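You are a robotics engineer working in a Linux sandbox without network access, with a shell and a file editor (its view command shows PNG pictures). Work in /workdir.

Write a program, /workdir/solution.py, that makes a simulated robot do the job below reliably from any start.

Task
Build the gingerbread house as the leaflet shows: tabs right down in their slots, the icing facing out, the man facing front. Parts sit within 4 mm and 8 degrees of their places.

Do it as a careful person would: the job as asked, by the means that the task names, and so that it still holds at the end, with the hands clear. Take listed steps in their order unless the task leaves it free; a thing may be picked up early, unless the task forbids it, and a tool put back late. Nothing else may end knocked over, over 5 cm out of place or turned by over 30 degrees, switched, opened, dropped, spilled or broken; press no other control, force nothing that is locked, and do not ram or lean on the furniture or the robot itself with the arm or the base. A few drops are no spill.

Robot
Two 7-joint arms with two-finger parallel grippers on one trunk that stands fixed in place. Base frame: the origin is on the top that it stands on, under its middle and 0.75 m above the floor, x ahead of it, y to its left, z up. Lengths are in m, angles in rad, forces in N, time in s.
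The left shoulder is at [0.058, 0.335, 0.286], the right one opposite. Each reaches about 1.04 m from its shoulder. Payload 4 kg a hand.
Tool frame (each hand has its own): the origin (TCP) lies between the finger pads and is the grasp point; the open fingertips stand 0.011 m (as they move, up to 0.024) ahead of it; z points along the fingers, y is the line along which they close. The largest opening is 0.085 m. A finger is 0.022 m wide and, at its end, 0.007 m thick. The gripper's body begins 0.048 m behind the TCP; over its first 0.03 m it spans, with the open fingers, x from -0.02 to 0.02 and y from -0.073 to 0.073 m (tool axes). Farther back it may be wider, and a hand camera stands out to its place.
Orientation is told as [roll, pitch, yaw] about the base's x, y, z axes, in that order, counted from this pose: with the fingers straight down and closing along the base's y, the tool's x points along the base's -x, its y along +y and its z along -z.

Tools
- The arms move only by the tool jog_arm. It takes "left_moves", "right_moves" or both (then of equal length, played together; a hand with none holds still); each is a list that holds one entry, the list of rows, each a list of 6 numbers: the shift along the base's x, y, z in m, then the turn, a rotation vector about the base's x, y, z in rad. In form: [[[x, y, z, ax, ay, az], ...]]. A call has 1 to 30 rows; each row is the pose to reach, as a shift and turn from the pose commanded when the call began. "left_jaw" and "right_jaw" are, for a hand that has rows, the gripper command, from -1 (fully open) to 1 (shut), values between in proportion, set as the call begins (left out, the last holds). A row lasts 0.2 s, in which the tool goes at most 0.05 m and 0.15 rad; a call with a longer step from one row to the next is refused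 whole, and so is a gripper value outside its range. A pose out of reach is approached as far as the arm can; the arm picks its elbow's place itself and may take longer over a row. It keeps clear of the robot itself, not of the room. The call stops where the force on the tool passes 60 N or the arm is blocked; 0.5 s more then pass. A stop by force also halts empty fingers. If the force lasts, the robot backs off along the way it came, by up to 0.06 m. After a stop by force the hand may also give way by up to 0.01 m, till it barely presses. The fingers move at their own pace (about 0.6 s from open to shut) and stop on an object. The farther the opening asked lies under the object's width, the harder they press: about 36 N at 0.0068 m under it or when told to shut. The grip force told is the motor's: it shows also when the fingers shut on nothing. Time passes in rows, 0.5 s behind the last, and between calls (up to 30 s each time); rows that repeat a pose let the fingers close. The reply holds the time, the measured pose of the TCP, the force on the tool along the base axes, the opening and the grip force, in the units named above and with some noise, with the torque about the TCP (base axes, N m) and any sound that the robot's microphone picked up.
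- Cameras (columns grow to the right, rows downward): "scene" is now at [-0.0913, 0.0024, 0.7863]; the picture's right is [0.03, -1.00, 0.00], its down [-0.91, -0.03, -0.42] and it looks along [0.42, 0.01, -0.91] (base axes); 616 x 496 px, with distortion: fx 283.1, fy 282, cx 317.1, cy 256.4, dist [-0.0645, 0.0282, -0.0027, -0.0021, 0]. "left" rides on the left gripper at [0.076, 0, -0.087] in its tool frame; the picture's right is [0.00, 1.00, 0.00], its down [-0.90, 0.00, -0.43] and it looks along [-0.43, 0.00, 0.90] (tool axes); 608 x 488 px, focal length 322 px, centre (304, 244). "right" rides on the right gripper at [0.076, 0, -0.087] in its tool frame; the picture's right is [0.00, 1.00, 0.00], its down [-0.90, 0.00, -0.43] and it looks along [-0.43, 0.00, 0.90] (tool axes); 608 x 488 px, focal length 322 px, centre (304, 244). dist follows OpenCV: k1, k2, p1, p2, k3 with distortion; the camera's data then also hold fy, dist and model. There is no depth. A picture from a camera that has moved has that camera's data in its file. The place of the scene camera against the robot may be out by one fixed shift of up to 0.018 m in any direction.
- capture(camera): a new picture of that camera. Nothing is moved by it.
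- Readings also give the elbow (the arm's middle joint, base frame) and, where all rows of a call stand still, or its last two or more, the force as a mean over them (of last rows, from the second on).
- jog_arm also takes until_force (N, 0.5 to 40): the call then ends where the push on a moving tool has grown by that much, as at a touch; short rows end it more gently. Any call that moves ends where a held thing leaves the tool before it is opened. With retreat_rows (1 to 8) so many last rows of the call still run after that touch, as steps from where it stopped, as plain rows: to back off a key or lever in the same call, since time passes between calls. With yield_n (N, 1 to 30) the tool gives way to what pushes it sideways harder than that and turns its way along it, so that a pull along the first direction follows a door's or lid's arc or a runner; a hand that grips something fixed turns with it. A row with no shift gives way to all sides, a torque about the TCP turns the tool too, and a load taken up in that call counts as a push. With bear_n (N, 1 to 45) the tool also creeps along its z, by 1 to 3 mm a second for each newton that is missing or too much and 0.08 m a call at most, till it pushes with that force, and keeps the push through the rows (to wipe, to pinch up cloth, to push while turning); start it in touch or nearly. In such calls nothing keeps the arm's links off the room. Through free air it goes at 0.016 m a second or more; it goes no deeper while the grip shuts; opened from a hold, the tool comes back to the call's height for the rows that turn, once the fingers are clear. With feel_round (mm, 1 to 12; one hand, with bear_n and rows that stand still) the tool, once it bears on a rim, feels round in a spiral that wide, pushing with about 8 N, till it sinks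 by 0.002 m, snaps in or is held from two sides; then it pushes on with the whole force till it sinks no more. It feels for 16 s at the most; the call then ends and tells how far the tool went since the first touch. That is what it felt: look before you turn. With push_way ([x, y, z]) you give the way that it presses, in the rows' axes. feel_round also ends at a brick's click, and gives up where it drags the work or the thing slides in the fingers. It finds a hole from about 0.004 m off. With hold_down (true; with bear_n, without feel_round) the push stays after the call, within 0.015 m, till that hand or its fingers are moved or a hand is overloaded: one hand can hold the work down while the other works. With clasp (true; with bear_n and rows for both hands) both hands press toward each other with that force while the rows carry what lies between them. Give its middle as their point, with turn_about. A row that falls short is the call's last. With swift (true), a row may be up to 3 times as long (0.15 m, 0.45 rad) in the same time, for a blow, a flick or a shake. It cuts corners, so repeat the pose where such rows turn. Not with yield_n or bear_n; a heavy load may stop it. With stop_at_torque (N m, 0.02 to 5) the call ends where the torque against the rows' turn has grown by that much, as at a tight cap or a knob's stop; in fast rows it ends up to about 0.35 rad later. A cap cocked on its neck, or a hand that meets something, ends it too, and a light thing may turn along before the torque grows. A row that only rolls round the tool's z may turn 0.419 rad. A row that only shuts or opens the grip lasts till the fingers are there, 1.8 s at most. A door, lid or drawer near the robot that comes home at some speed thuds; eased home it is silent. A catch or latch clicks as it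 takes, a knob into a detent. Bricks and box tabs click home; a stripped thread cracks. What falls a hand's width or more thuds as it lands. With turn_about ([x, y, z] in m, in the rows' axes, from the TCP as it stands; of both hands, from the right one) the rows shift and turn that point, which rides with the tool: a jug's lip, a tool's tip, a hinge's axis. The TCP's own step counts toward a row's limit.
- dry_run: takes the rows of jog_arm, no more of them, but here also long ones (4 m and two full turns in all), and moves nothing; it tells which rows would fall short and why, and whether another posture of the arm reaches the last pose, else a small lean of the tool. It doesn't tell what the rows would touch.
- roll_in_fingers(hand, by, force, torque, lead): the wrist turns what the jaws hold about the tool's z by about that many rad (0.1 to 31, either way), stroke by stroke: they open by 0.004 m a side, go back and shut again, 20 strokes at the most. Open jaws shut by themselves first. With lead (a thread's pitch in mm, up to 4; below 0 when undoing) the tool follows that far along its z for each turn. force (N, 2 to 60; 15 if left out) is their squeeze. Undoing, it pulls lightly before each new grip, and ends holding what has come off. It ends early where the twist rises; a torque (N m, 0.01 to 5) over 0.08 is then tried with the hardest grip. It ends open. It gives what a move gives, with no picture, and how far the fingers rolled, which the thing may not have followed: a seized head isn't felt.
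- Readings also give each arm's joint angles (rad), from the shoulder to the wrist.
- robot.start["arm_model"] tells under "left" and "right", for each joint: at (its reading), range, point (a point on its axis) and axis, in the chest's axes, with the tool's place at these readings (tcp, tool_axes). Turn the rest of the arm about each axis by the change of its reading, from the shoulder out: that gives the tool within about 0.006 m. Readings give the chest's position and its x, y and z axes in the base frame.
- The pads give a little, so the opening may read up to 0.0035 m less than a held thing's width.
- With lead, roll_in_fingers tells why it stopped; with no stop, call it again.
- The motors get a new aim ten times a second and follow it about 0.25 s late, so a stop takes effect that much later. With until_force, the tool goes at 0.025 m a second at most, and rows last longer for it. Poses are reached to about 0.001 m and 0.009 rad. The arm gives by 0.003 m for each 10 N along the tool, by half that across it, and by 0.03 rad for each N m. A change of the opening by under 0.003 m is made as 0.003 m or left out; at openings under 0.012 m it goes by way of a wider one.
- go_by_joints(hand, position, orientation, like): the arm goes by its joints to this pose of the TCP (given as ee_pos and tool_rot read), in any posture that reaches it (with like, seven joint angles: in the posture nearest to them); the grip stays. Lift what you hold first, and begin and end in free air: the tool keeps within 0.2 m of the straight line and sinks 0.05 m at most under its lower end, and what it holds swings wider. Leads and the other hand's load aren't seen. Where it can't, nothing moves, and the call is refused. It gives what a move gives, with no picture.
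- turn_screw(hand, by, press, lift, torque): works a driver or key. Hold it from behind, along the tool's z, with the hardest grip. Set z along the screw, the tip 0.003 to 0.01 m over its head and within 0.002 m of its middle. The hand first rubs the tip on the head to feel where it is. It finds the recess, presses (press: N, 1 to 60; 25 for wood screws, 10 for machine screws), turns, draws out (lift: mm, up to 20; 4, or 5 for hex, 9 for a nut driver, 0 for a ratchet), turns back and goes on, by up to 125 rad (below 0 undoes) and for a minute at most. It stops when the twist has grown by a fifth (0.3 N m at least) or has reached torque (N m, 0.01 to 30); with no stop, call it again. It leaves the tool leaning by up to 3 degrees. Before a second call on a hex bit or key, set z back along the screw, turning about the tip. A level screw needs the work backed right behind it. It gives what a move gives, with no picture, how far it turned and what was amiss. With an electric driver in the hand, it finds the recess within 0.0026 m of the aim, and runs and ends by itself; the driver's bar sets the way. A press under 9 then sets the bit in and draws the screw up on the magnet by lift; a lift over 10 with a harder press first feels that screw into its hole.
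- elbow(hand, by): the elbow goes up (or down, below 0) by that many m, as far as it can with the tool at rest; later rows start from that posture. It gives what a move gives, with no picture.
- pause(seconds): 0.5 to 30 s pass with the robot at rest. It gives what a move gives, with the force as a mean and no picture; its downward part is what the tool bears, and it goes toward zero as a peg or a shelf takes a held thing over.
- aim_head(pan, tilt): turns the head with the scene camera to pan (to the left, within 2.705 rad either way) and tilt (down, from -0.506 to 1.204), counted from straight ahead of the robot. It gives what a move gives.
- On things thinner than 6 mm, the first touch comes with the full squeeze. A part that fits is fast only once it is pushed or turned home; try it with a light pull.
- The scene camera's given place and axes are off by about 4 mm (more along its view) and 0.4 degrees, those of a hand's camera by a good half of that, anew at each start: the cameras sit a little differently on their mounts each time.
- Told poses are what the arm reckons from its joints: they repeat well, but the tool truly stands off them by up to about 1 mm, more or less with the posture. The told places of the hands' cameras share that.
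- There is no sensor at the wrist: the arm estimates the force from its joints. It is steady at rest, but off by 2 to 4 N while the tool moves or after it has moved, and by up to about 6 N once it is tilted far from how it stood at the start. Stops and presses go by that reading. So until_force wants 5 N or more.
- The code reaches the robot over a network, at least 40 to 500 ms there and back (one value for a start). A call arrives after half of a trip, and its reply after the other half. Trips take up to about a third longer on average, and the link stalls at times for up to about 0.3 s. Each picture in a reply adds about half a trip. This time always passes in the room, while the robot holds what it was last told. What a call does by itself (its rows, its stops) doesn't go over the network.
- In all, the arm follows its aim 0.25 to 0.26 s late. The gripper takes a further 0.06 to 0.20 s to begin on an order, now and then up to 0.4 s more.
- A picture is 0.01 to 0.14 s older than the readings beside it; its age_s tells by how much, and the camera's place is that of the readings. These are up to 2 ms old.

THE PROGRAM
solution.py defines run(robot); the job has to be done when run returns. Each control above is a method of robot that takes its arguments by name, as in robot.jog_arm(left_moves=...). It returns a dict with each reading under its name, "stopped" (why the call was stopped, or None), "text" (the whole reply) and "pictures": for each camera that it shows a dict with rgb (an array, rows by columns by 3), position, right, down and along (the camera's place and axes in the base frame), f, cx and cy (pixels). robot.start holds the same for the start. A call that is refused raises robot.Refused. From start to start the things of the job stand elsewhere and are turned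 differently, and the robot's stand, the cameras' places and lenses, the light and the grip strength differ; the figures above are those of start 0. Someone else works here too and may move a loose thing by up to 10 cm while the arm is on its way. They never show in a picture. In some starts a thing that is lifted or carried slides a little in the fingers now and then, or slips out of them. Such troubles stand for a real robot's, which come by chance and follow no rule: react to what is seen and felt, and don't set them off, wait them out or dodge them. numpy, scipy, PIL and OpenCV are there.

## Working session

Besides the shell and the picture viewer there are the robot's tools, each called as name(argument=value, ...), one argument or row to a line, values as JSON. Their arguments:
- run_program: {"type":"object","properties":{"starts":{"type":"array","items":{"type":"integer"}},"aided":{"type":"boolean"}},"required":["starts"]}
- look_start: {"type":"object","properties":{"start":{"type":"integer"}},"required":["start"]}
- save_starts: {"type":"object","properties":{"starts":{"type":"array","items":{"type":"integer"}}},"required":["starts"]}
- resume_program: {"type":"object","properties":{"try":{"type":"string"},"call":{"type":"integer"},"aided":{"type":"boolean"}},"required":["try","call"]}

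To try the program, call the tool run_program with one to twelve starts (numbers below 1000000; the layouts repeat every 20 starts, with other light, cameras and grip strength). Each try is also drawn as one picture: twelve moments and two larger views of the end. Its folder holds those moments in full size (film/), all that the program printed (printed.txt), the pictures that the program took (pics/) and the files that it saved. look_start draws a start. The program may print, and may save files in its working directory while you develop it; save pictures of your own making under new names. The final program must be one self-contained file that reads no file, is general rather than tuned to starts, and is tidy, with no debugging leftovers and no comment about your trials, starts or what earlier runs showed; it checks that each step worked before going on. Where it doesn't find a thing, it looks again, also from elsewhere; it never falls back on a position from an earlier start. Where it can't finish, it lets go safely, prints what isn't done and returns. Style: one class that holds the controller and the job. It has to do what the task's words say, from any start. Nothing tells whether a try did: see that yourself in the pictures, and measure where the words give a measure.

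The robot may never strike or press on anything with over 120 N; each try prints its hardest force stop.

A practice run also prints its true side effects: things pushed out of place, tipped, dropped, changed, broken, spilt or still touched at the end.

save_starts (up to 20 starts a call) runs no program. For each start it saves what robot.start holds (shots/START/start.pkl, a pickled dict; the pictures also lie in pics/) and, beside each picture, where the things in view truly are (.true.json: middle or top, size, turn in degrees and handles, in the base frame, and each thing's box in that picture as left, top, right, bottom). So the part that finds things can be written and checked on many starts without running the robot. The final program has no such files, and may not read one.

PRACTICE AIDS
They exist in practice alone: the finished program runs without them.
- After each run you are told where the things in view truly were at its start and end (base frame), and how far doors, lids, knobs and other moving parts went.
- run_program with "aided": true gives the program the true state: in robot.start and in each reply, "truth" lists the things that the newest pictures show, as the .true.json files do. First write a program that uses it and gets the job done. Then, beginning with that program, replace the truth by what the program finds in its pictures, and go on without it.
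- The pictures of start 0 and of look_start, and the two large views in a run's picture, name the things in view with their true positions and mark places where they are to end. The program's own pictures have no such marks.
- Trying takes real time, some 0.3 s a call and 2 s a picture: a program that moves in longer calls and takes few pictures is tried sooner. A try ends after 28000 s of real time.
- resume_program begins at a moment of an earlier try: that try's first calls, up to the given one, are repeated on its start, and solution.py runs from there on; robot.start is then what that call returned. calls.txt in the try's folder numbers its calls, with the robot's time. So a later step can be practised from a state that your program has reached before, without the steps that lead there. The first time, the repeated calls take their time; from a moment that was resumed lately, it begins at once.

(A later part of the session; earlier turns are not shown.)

View /tmp/a.png

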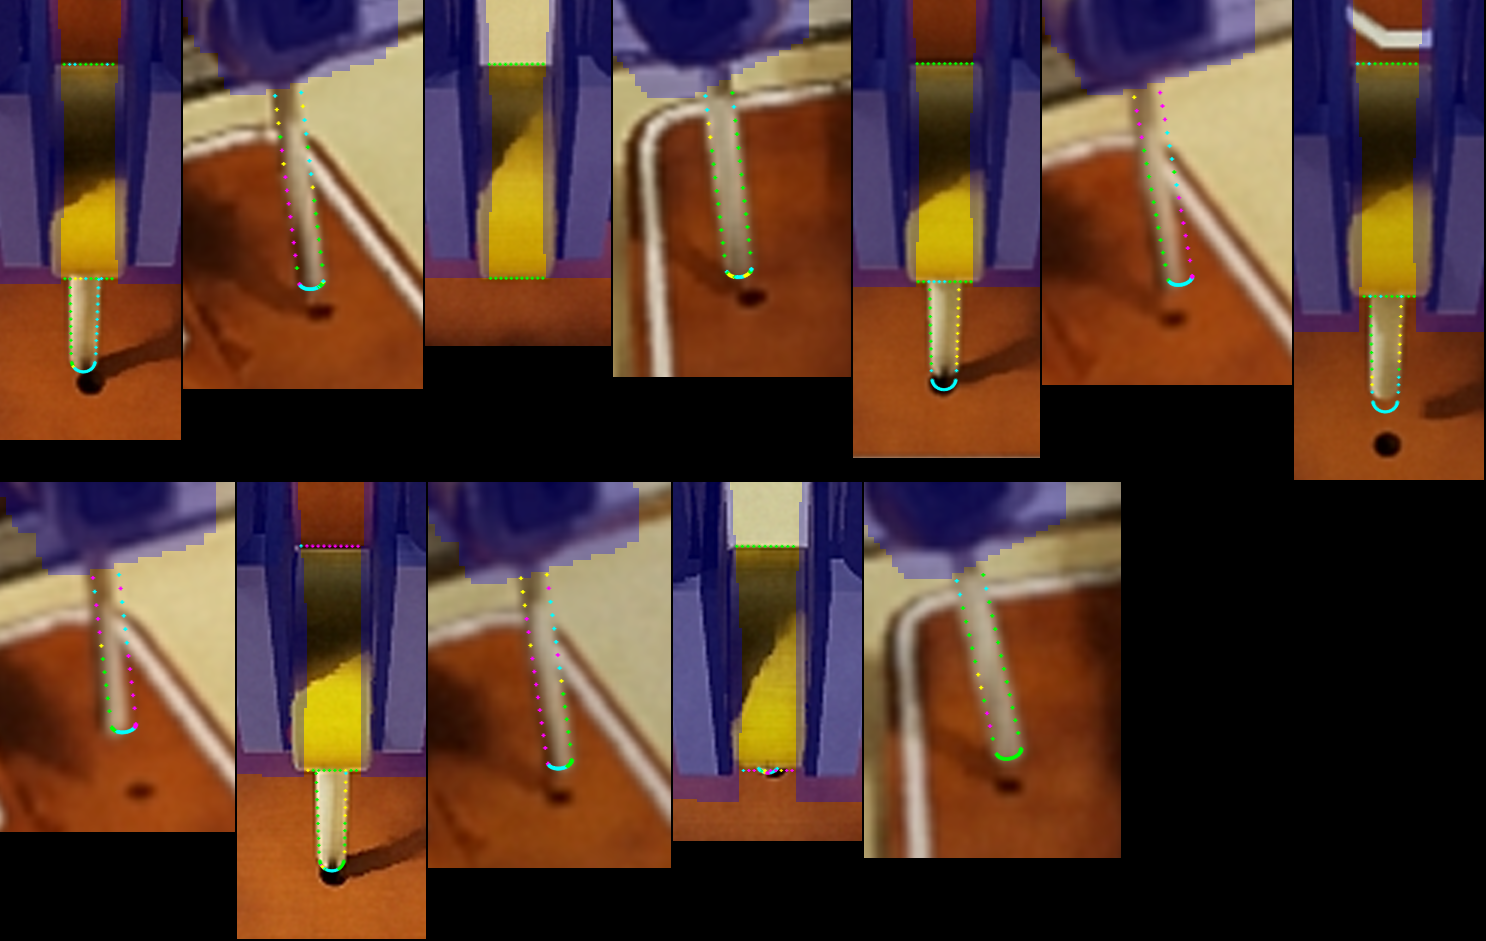

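```bash
cd /workdir && wc -l src/*.py && cat src/a_vision.py
```

```text
  528 src/a_vision.py
  849 src/b_job.py
  108 src/z_debug.py
 1485 total
"""Builds the gingerbread house: the left arm sets the parts, the right hand's camera watches.

Every part is known by its outline and its icing. It is found by matching that drawing against
colour maps of the pictures, and then measured by fitting the drawing's edges to them.
"""
from itertools import product
from types import SimpleNamespace as Record

import cv2
import numpy as np
from scipy.spatial import cKDTree
from scipy.spatial.transform import Rotation

MM = 1e-3
DEG = np.pi / 180
X, Y, Z = np.eye(3)
GINGER, PALE, GREEN, YELLOW, RED = range(5)


# ---------------------------------------------------------------- poses (4 x 4 matrices)

def pose(shift=(0, 0, 0), turn=(0, 0, 0)):
    out = np.eye(4)
    out[:3, :3] = Rotation.from_rotvec(turn).as_matrix()
    out[:3, 3] = shift
    return out


def turned(axis, degrees):
    return pose(turn=axis * degrees * DEG)


def about(point, turn):
    return pose(point) @ turn @ pose(-point)


def inverse(frame):
    return np.linalg.inv(frame)


def apply(frame, points):
    return np.asarray(points) @ frame[:3, :3].T + frame[:3, 3]


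def rotvec(frame):
    return Rotation.from_matrix(frame[:3, :3]).as_rotvec()


def unit(vectors):
    return vectors / np.maximum(np.linalg.norm(vectors, axis=-1, keepdims=True), 1e-12)


def lattice(shifts, turns):
    """All poses made of one of the shifts and one of the turns."""
    out = np.tile(np.array(turns), (len(shifts), 1, 1, 1))
    out[:, :, :3, 3] += np.asarray(shifts)[:, None]
    return out.reshape(-1, 4, 4)


def grid(*axes):
    return np.stack(np.meshgrid(*axes, indexing="ij"), -1).reshape(-1, len(axes))


def span(reach, step):
    return np.arange(-round(reach / step), round(reach / step) + 1) * step


# ---------------------------------------------------------------- drawings of the parts
# A part's frame: x to the right and z up as seen from its iced side, which faces -y.
# The origin is the middle of its lower end. Drawings are in mm.

def arc(x, z, radius, first=0, last=360, pieces=16):
    angles = np.linspace(first, last, pieces + 1) * DEG
    return [(x + radius * np.cos(a), z + radius * np.sin(a)) for a in angles]


def oblong(x, z, width, height):
    corners = [(-1, -1), (1, -1), (1, 1), (-1, 1), (-1, -1)]
    return [(x + a * width / 2, z + b * height / 2) for a, b in corners]


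def mirrored(half):
    return list(half) + [(-x, z) for x, z in reversed(half) if x] + [half[0]]


def trace(line, y, step):
    """Points along a line of the drawing, clear of its corners, with tangents and normals."""
    points, tangents = [], []
    line = np.array([(x, y, z) for x, z in line], float)
    for a, b in zip(line, line[1:]):
        length = np.linalg.norm(b - a)
        inner = max(length - 2, 0)
        count = int(inner / step) + 1
        places = (length - inner) / 2 + inner * (np.arange(count) + 0.5) / count
        points.append(a + np.outer(places / length, b - a))
        tangents.append(np.tile((b - a) / length, (count, 1)))
    tangents = np.vstack(tangents)
    return np.vstack(points) * MM, tangents, np.cross(tangents, -Y)


def table(*columns):
    count = len(columns[0])
    return np.hstack([np.broadcast_to(c, (count, 3 if np.ndim(c) else 1)) for c in columns])


def mark(points, tangents, face, ink, radius=0.0):
    """Edge rows: point, tangent (ink to its left), shown face, hidden face, slant, radius, ink."""
    return table(points, tangents, face, -face, 0.25 if face.any() else -1, radius * MM, ink)


def rim(points, tangents, one, other, ink):
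    """Edge rows of a ridge between two faces; it is an outline where just one of them shows."""
    side = np.sign((np.cross(tangents, one) * other).sum(-1, keepdims=True))
    return np.vstack([table(points, tangents * side, one, other, 0, 0, ink),
                      table(points, -tangents * side, other, one, 0, 0, ink)])


def distance_map(outline):
    """Signed distance to an outline, on a half millimetre grid that starts at the given corner."""
    corner = np.min(outline, 0) - 40
    size = ((np.max(outline, 0) + 40 - corner) * 2).astype(int)
    inside = np.zeros(size[::-1], np.uint8)
    cv2.fillPoly(inside, [np.round((outline - corner) * 32).astype(np.int32)], 1, shift=4)
    distance = cv2.distanceTransform(1 - inside, cv2.DIST_L2, 5)
    distance -= cv2.distanceTransform(inside, cv2.DIST_L2, 5)
    return corner * MM, distance * MM / 2


def plate(outline, icing=(), sweets=(), slots=(), thickness=8.0, ink=GINGER, piping=PALE,
          step=2.0, inset=2.0):
    """A flat part. Its probes are rows of: a point on an ink, one beside it, the face, the ink."""
    half, outline = thickness / 2, np.array(outline, float)
    edges, probes = [], []
    for side in (-1, 1):
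        points, tangents, normals = trace(outline, side * half, step)
        edges.append(rim(points, tangents, side * Y, normals, ink))
    sides = np.cross(unit(np.insert(np.diff(outline, axis=0), 1, 0, axis=1)), -Y)
    for (x, z), before, after in zip(outline, np.roll(sides, 1, 0), sides):
        if np.cross(before, after)[1] < -0.3:
            edges.append(rim(np.array([(x, y, z) for y in (-2, 0, 2)]) * MM, Y, before, after, ink))
    points, _, normals = trace(outline, 0, 3 * step)
    probes.append(table(points - inset * MM * normals, points + (4 + inset) * MM * normals, 0 * Y, ink))
    for line in icing:
        points, tangents, _ = trace(line, -half - 0.3, 1.5 * step)
        edges += [mark(points, side * tangents, -Y, piping, 1.4) for side in (-1, 1)]
        points, _, normals = trace(line, -half - 0.5, 4 * step)
        probes += [table(points, points + side * 5 * MM * normals, -Y, piping) for side in (-1, 1)]
    for x, z, radius, proud, colour in sweets:
        points, tangents, normals = trace(arc(x, z, radius, pieces=12), -half - proud / 2, step)
        edges.append(mark(points, tangents, -Y, colour))
        points, normals = points[::2], normals[::2] * MM
        probes.append(table(points - 0.7 * radius * normals, points + 4 * normals, -Y, colour))
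    for line in slots:
        edges.append(mark(*trace(line[::-1], -half, step / 2)[:2], -Y, ink))
    corner, distance = distance_map(outline)
    low, high = (np.insert(f(outline, 0), 1, y) * MM for f, y in ((np.min, -half), (np.max, half)))
    return Record(edges=np.vstack(edges), probes=np.vstack(probes), ink=ink, outline=outline * MM,
                  corner=corner, distance=distance, low=low, high=high, middle=(low + high) / 2)


def iced_on_both_faces(shape):
    half_turn = (-1, -1, 1)
    edges, probes = (rows[rows[:, -1] != shape.ink] for rows in (shape.edges, shape.probes))
    shape.edges = np.vstack([shape.edges, edges * (half_turn * 4 + (1, 1, 1))])
    shape.probes = np.vstack([shape.probes, probes * (half_turn * 3 + (1,))])
    return shape


def lollipop():
    shape = plate(arc(0, 59.8, 14, pieces=20), thickness=10, ink=YELLOW)
    around = np.array([(x, 0, z) for x, z in arc(0, 0, 1, pieces=60)])
    band = [rim(((a + b) * 7 + grid((0,), span(3.5, 0.7), (59.8,))) * MM, Y, a, b, YELLOW)
            for a, b in zip(around, around[1:])]
    points, tangents, normals = trace([(0, 1), (0, 45)], 0, 3.0)
    rod = [mark(points, side * tangents, 0 * Y, PALE, 2.3) for side in (-1, 1)]
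    beside = [table(points, points + side * 6 * MM * normals, 0 * Y, PALE)[::3] for side in (-1, 1)]
    level = around[1:, [0, 2, 1]]
    tip = rim(level * 2.2 * MM, np.cross(level, Z), level, -Z, PALE)
    shape.edges = np.vstack([shape.edges[shape.edges[:, 4] == 0], tip] + band + rod)
    shape.probes = np.vstack([shape.probes] + beside)
    shape.low[2] = 0
    return shape


def candy_stick():
    shape = plate(oblong(0, 8, 140, 16), thickness=16, ink=RED)
    points, tangents, _ = trace([(-70, 8), (70, 8)], 0, 1.0)
    edges = [mark(points[::step], side * tangents[::step], 0 * Y, ink, 8)
             for side in (-1, 1) for ink, step in ((RED, 2), (PALE, 6))]
    around = np.array([(0, y, z) for y, z in arc(0, 0, 1, pieces=48)[1:]])
    for side in (-1, 1):
        stripes_end, cap = ((around * 8 + (side * x, 0, 8)) * MM for x in (68.5, 70))
        edges.append(table(stripes_end, side * np.cross(around, X), around, 0 * Y, 0.3, 0, RED))
        edges.append(rim(cap, np.cross(around, X), around, side * X, PALE))
    core = grid(np.linspace(-68, 68, 35), (-3, 3), (11,))
    ends = grid((-69, -66, -63, -60, 60, 63, 66, 69), (-4, 0, 4), (11,))
    probes = [table(core * MM, core * (1, 5, 1) * MM, 0 * Y, RED),
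              table(ends * MM, (ends + np.sign(ends) * (13, 0, 0)) * MM, 0 * Y, RED)]
    shape.edges, shape.probes = np.vstack(edges), np.vstack(probes)
    return shape


def kit():
    gable = mirrored([(29.6, 0), (29.6, 9.6), (54.5, 9.6), (54.5, 39.5), (73.3, 55), (68.5, 60.5),
                      (61.7, 54.7), (13, 112.7), (13, 126.5), (8.7, 126.5), (8.7, 115)])
    trim = [(48, 13), (48, 61.5), (0, 110), (-48, 61.5), (-48, 13)]
    doorway = [(16, 12)] + arc(0, 39, 16, 0, 180, 8) + [(-16, 12)]
    scallops = [arc(x, z, 12, 180, 360, 5)[:5 if x == 60 else 6]
                for x in range(-60, 61, 24) for z in (23, 45, 67)]
    tiles = [(-60, 67, GREEN), (-12, 67, RED), (36, 67, YELLOW),
             (-36, 45, YELLOW), (12, 45, GREEN), (60, 45, RED),
             (-60, 23, RED), (-12, 23, YELLOW), (36, 23, GREEN)]
    fir = mirrored([(8.7, 0), (8.7, 9.6), (11.3, 9.6), (11.3, 18.3), (25.3, 18.3), (13, 40.5),
                    (19.5, 40.5), (7.5, 60.5), (12.5, 60.5), (0, 84)])
    garland = [(-19, 21.2), (19, 21.2), (-10, 33.2), (12, 42.4), (-6.5, 52.7), (5.5, 63.4), (0, 73.2)]
    slots = [oblong(0, v, 60.8, 8.8) for v in (-28, 72)]
    slots += [oblong(u, 22, 8.8, 50.8) for u in (-51, 51)]
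    slots += [oblong(u, v, 18.8, 8.8) for u, v in ((-92, -68), (92, -68), (-36, -78))]
    slots += [arc(u, 30, 2.7, pieces=40) for u in (-103, 103)]
    border = [[(-105, v), (105, v)] for v in (-95, 95)] + [[(u, -80), (u, 80)] for u in (-120, 120)]
    return {
        "ground": plate(mirrored([(115, -100), (125, -90), (125, 90), (115, 100)]), border,
                        [(u, v, 7, 2, PALE) for u, v in ((12, -46), (16, -63), (12, -80))],
                        slots, thickness=12, step=4.0, inset=13),
        "door gable": plate(gable, [trim, doorway], [(0, 78.5, 7.3, 3, RED)]),
        "window gable": plate(gable, [trim, arc(0, 53.5, 18.7), [(-17, 53.5), (17, 53.5)],
                                      [(0, 36.5), (0, 70.5)]]),
        "roof": plate(oblong(0, 37.3, 149.4, 74.2), scallops,
                      [(x, z, 5.3, 3, colour) for x, z, colour in tiles], thickness=7, step=3.0),
        "wall": plate(mirrored([(24.6, 0), (24.6, 9.6), (44.8, 9.6), (44.8, 61.2)]),
                      [oblong(0, 34.3, 30, 26), [(-14, 34.3), (14, 34.3)], [(0, 22), (0, 46)]],
                      [(x, 34.3, 5.2, 3, GREEN) for x in (-31, 31)]),
        "fir": iced_on_both_faces(plate(fir, [garland], piping=GREEN, step=1.5)),
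        "man": plate(mirrored([(8.7, 0), (8.7, 9.6), (17, 9.6), (17, 17), (10.7, 33),
                               (10.7, 40), (21.5, 40), (21.5, 49)] + arc(0, 63.5, 11.3, -60, 75, 5)),
                     [arc(0, 63.5, 6, 210, 330, 3)],
                     [(0, z, 2.8, 2, RED) for z in (33, 43)], step=1.5),
        "lollipop": lollipop(),
        "candy stick": candy_stick(),
    }


def skeleton(shape):
    """Points spread over the middle plane of a part's bounding box."""
    low, high = shape.low, shape.high
    return grid(np.linspace(low[0], high[0], 7), (0,), np.linspace(low[2], high[2], 5))


def distance_to(shape, points):
    """How far points, given in a part's frame, lie outside it (below 0: inside)."""
    cell = ((points[..., ::2] - shape.corner) * 2 / MM).round().astype(int)
    rows, columns = shape.distance.shape
    flat = shape.distance[cell[..., 1].clip(0, rows - 1), cell[..., 0].clip(0, columns - 1)]
    deep = np.abs(points[..., 1]) - shape.high[1]
    return np.where((flat > 0) & (deep > 0), np.hypot(flat, deep), np.maximum(flat, deep))


# ---------------------------------------------------------------- the hand

FULL_OPENING = 0.085
DOWN = np.diag([-1.0, 1.0, -1.0, 1.0])
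MOUNT = pose((0.0757, 0, -0.0874)) @ turned(Y, -25.47) @ turned(Z, 90)


def fingertip(opening):
    """How far the fingertips stand ahead of the TCP."""
    return 0.0245 - 0.0135 * (opening / FULL_OPENING) ** 2


def hand_boxes(opening):
    """Points of boxes that cover a hand, in its tool frame: first the fingers', last the wrist's."""
    gap, tip = opening / 2 / MM, fingertip(opening) / MM
    finger = [(11, gap, gap + 7, tip - 38, tip), (11, gap, gap + 14, tip - 40, tip - 5),
              (15, gap, gap + 31, tip - 54, tip - 38), (20, gap * 0.8, 55 + gap / 2, -55, tip - 54)]
    boxes = [((-x, x), (side * y0, side * y1), (z0, z1))
             for x, y0, y1, z0, z1 in finger for side in (-1, 1)]
    boxes += [((-20, 20), (-72, 72), (-85, -48)), ((-40, 40), (-43, 43), (-200, -70)),
              ((-58, -38), (-18, 18), (-125, -78)), ((40, 102), (-20, 20), (-125, -72)),
              ((40, 90), (-48, 48), (-175, -148)), ((-48, 48), (-48, 48), (-340, -200))]
    return [grid(*[np.linspace(a, b, 2 + int(abs(b - a) / 9)) for a, b in box]) * MM
            for box in boxes]


# ---------------------------------------------------------------- pictures

def ramp(values, none, full):
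    return np.clip((values - none) / (full - none), 0, 1)


def ink_maps(rgb):
    """How much each pixel looks like each of the kit's colours."""
    r, g, b = cv2.GaussianBlur(rgb.astype(np.float32), (0, 0), 0.6).transpose(2, 0, 1) + 3
    green, blue = g / r, b / r
    red = ramp(green, 0.62, 0.45) * ramp(green - blue, 0.14, 0.07) * ramp(r, 50, 80)
    return np.stack([ramp(green, 0.66, 0.53) * ramp(r, 20, 35) * (1 - red),
                     ramp(blue, 0.42, 0.65) * ramp(np.minimum(r, g), 60, 95),
                     ramp(green, 1.0, 1.35) * ramp(g, 30, 45),
                     ramp(green - blue, 0.46, 0.58) * ramp(green, 0.58, 0.68) * ramp(green, 1.2, 1.05) * ramp(r, 60, 90),
                     red])


def make_view(picture, hand=None, tools=None, openings=None, mount=np.eye(4)):
    """A picture made ready for measuring, with the hands in it masked out."""
    rgb, f = picture["rgb"], picture["f"]
    lens = np.array([[f, 0, picture["cx"] - 0.5], [0, f, picture["cy"] - 0.5], [0, 0, 1]])
    if "dist" in picture:
        true_lens = lens.copy()
        true_lens[1, 1] = picture.get("fy", f)
        rgb = cv2.undistort(rgb, true_lens, np.array(picture["dist"]), None, lens)
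    if hand:
        camera = tools[hand] @ mount @ MOUNT
    else:
        camera = pose(picture["position"])
        camera[:3, :3] = np.array([picture[axis] for axis in ("right", "down", "along")]).T
    clear = np.zeros(rgb.shape[:2], np.uint8)
    clear[3:-32 if hand else -3, 3:-3] = 1
    for owner, tool in (tools or {}).items():
        for box in hand_boxes(openings[owner])[:8 if owner == hand else None]:
            points = apply(inverse(camera) @ tool, box)
            points = points[points[:, 2] > 0.01]
            if len(points):
                hull = cv2.convexHull(project(lens, points).astype(np.int32))
                cv2.fillConvexPoly(clear, hull, 0)
    return Record(hand=hand, tool=tools[hand] if hand else None, camera=camera, lens=lens,
                  light=(rgb.astype(np.float32) / 255) ** 2.2, inks=ink_maps(rgb),
                  clear=cv2.erode(clear, np.ones((5, 5))).astype(bool))


def project(lens, points):
    return points[..., :2] / np.maximum(points[..., 2:], 1e-3) * lens[0, 0] + lens[:2, 2]


def cells(view, pixels):
    rows, columns = view.clear.shape
    pixels = (pixels + 0.5).astype(np.int32)
    return pixels[..., 1].clip(0, rows - 1), pixels[..., 0].clip(0, columns - 1)


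def seen_at(view, poses, points):
    """The pixels of a part's points for each of many poses."""
    frames = (inverse(view.camera) @ poses)[:, :3].astype(np.float32)
    placed = frames @ np.c_[points, np.ones(len(points))].T.astype(np.float32)
    return cells(view, project(view.lens.astype(np.float32), placed.transpose(0, 2, 1)))


def likeness(views, shape, poses, slant=0.3):
    """For each pose, from 0 to 1: how well the part's drawing matches the pictures' colours."""
    on, beside, faces, inks = np.split(shape.probes, [3, 6, 9], axis=1)
    inks = inks[:, 0].astype(int)
    total, count = np.zeros(len(poses)), np.zeros(len(poses))
    for view, first in product(views, range(0, len(poses), 2000)):
        some = poses[first:first + 2000]
        sight = view.camera[:3, 3] - some[:, :3] @ np.r_[shape.middle, 1]
        sight = unit(np.einsum("ni,nij->nj", sight, some[:, :3, :3]))
        inner, outer = seen_at(view, some, on), seen_at(view, some, beside)
        used = view.clear[inner] & view.clear[outer] & (np.abs(sight[:, 1:2]) >= slant)
        shown = sight @ faces.T >= 0
        contrast = view.inks[(inks, *inner)] - view.inks[(inks, *outer)]
        total[first:first + 2000] += (contrast * used * shown).sum(1)
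        count[first:first + 2000] += (used * np.where(shown, 1, 0.3)).sum(1)
    return total / (count + 0.3 * len(inks))


def promising(views, shape, poses, share):
    """The poses at which the part's body would mostly lie on its own colour."""
    own = shape.probes[shape.probes[:, 9] == shape.ink, :3]
    body = own[np.linspace(0, len(own) - 1, 8).astype(int)] * 0.6 + shape.middle * 0.4
    total, count = np.zeros(len(poses)), np.zeros(len(poses))
    for view in views:
        where = seen_at(view, poses, body)
        total += (cv2.dilate(view.inks[shape.ink], np.ones((5, 5)))[where] * view.clear[where]).sum(1)
        count += view.clear[where].sum(1)
    return poses[total > share * np.maximum(count, 6)]


def climb(views, shape, poses, size):
    """Improves each pose's likeness by ever smaller trial moves. Returns poses and scores, best first."""
    dice = np.random.default_rng(0)
    for scale in size * 0.87 ** np.arange(16):
        steps = dice.normal(size=(100, 2, 3)) * scale * [[1], [2 * DEG / MM]]
        steps *= dice.random(steps.shape) < 0.6
        tries = poses[:, None] @ ([np.eye(4)] + [about(shape.middle, pose(*step)) for step in steps])
        scores = likeness(views, shape, tries.reshape(-1, 4, 4), slant=0).reshape(len(poses), -1)
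        poses, scores = tries[np.arange(len(poses)), scores.argmax(1)], scores.max(1)
    return poses[np.argsort(-scores)], np.sort(scores)[::-1]


def unexplained(view, things):
    """The view without the colours that the known things account for."""
    inks = view.inks.copy()
    for thing in things:
        covered = np.zeros(view.clear.shape, np.uint8)
        for y in np.linspace(thing.shape.low[1], thing.shape.high[1], 5):
            points = apply(inverse(view.camera) @ thing.pose, np.insert(thing.shape.outline, 1, y, axis=1))
            cv2.fillPoly(covered, [project(view.lens, points).round().astype(np.int32)], 1)
        covered = cv2.dilate(covered, np.ones((5, 5)))
        inks[GINGER if thing.name in ("ground", "holder") else slice(None)] *= 1 - covered
    return Record(**{**vars(view), "inks": inks})


def blocked(eye, points, thing, margin):
    """Whether the sight lines from the eye to the points pass through a thing."""
    shape, into = thing.shape, inverse(thing.pose)
    points = apply(into, points)
    rays = unit(apply(into, eye) - points) + 1e-9
    ends = np.stack([shape.low - margin - points, shape.high + margin - points]) / rays
    near, far = np.maximum(ends.min(0).max(1), 2 * MM), ends.max(0).min(1)
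    out = far > near
    steps = near[out, None] + (far - near)[out, None] * np.linspace(0.02, 0.98, 16)
    marched = points[out, None] + steps[..., None] * rays[out, None]
    out[out] = (distance_to(shape, marched) < margin + 0.2 * MM).any(1)
    return out


def visible_edges(view, thing, things):
    edges, eye = thing.shape.edges, view.camera[:3, 3]
    sight = unit(apply(inverse(thing.pose), eye) - edges[:, :3])
    edges = edges[((sight * edges[:, 6:9]).sum(1) > edges[:, 12])
                  & ((sight * edges[:, 9:12]).sum(1) <= 0)]
    points = apply(thing.pose, edges[:, :3])
    keep = view.clear[cells(view, project(view.lens, apply(inverse(view.camera), points)))]
    exempt = (edges[:, 12] > 0) | (distance_to(thing.shape, edges[:, :3]) < -0.9 * MM)
    keep &= exempt | ~blocked(eye, points, thing, -0.8 * MM)
    for other in things:
        if other is not thing and other.pose is not None:
            keep &= ~blocked(eye, points, other, 1.5 * MM)
    return edges[keep]


def measure_edges(view, frame, edges, reach):
    """Looks across each edge for its colour step: offsets (pixels), weights, points, normals."""
    points = apply(frame, edges[:, :3])
    outward = unit(np.cross(points, edges[:, 3:6] @ frame[:3, :3].T))
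    points = points + edges[:, 13:14] * outward
    normals = unit(outward[:, :2])
    offsets = span(reach + 2, 0.5)
    line = project(view.lens, points)[:, None] + offsets[:, None] * normals[:, None]
    aside = (normals[:, ::-1] * (1, -1))[:, None]
    left, middle, right = (cv2.remap(view.light, (line + k * aside).astype(np.float32), None,
                                     cv2.INTER_LINEAR) for k in (-1, 0, 1))
    profile = (left + middle + right) / 3
    step = np.linalg.norm(profile[:, 2:] - profile[:, :-2], axis=-1)
    before, peak, after = step[:, 1:-5], step[:, 3:-3], step[:, 5:-1]
    askew = np.linalg.norm(left - right, axis=-1)[:, 4:-4] / 2
    level = np.linalg.norm(profile[:, 4:-4], axis=-1) + 0.02
    ink = view.inks[(edges[:, 14:].astype(int), *cells(view, line))]
    inside, outside = np.maximum(ink[:, :-8], ink[:, 2:-6]), np.minimum(ink[:, 8:], ink[:, 6:-2])
    trust = ramp((peak - 1.5 * askew) / level, 0.06, 0.3) * inside * (1 - 0.6 * outside)
    trust *= (peak >= step[:, 2:-4]) & (peak > step[:, 4:-2])
    merit = trust * np.sqrt(peak) * np.exp(-0.5 * (offsets[4:-4] / reach) ** 2)
    best = np.arange(len(edges)), merit.argmax(1)
    bend = np.minimum(before - 2 * peak + after, -1e-6)[best]
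    found = offsets[4:-4][best[1]] + np.clip((before - after)[best] / (2 * bend), -1, 1)
    return found, trust[best], points, normals


def motion_rows(pulls, points, frame):
    """How edge offsets change as the points shift and turn with a frame given in camera axes."""
    pulls = pulls @ frame[:3, :3]
    return np.c_[pulls, np.cross(apply(inverse(frame), points), pulls)]


def fit(views, things, loose, anchors=(), mounts=None, wobble=(0.5 * MM, 1e-3), reach=6):
    """Moves the loose things, and the cameras a little, till their edges lie on the pictures'.

    loose lists (thing, frame, spread): how far it may shift along and turn about that frame's axes.
    Anchors stay put and steady the cameras; all things may hide each other. With mounts, the way
    the cameras sit on the hands is corrected too. Each of the loose things and anchors gets its
    hits and match: the number of its visible edges that were found, and their share.
    """
    hands = sorted(mounts or ())
    spreads = [spread for _, _, spread in loose] + [np.repeat(wobble, 3)] * len(views)
    spreads = np.ravel(spreads + [np.repeat((3 * MM, 6e-3), 3)] * len(hands))
    state = np.zeros((len(spreads) // 6, 6))
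    starts = [inverse(frame) @ thing.pose for thing, frame, _ in loose]
    seats = [inverse(view.tool) @ view.camera for view in views]
    measured = [thing for thing, _, _ in loose] + list(anchors)
    reaches = [reach, reach, reach * 0.7, reach * 0.5, 2.5, 2, 2, 2]
    for round_, width in enumerate(reaches):
        if round_ in (0, 3):
            edges = [[visible_edges(view, thing, things) for thing in measured] for view in views]
        normal, pull = np.diag(spreads ** -2.0), -state.ravel() / spreads ** 2
        tally = np.zeros((len(measured), 2))
        for (v, view), (t, thing) in product(enumerate(views), enumerate(measured)):
            if len(edges[v][t]) == 0:
                continue
            into = inverse(view.camera)
            found, trust, points, normals = measure_edges(view, into @ thing.pose, edges[v][t], width)
            depth = points[:, 2:]
            pulls = np.c_[normals, -(normals * points[:, :2]).sum(1, keepdims=True) / depth]
            pulls *= view.lens[0, 0] / depth
            rows = np.zeros((len(found), *state.shape))
            rows[:, len(loose) + v] = -motion_rows(pulls, points, inverse(seats[v]))
            if hands:
                rows[:, len(loose) + len(views) + hands.index(view.hand)] = rows[:, len(loose) + v]
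            if t < len(loose):
                rows[:, t] = motion_rows(pulls, points, into @ loose[t][1])
            rows = rows.reshape(len(found), -1)
            weight = trust / (1 + (found / (0.35 * width)) ** 2) ** 2
            normal += rows.T @ (weight[:, None] * rows)
            pull += rows.T @ (weight * found)
            tally[t] += ((trust > 0.15) & (np.abs(found) < 1)).sum(), len(found)
        state += np.linalg.solve(normal, pull).reshape(-1, 6)
        moves = [pose(x[:3], x[3:]) for x in state]
        for (thing, frame, _), move, start in zip(loose, moves, starts):
            thing.pose = frame @ move @ start
        mended = dict(zip(hands, moves[len(loose) + len(views):]))
        for view, move, seat in zip(views, moves[len(loose):], seats):
            view.camera = view.tool @ move @ mended.get(view.hand, np.eye(4)) @ seat
    for thing, (hits, count) in zip(measured, tally):
        thing.hits, thing.match = hits, hits / max(count, 1)
    for hand in hands:
        mounts[hand] = mended[hand] @ mounts[hand]


def sweet_rows(view, shape, seat):
    """How much of each sweet's colour lies in each picture row, where a held part shows."""
    corners = grid(*zip(shape.low - 3 * MM * Y, shape.high))
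    pixels = project(view.lens, apply(inverse(view.camera) @ view.tool @ seat, corners))
    strip = np.zeros(view.clear.shape, np.uint8)
    cv2.fillConvexPoly(strip, cv2.convexHull(pixels.astype(np.int32)), 1)
    return (view.inks[GREEN:] * strip).sum(2)


def row_shift(before, after):
    """By how many picture rows the sweets have moved."""
    shifts = sorted(range(-20, 21), key=abs)
    return max(shifts, key=lambda shift: (np.roll(before, shift, 1) * after).sum())
```

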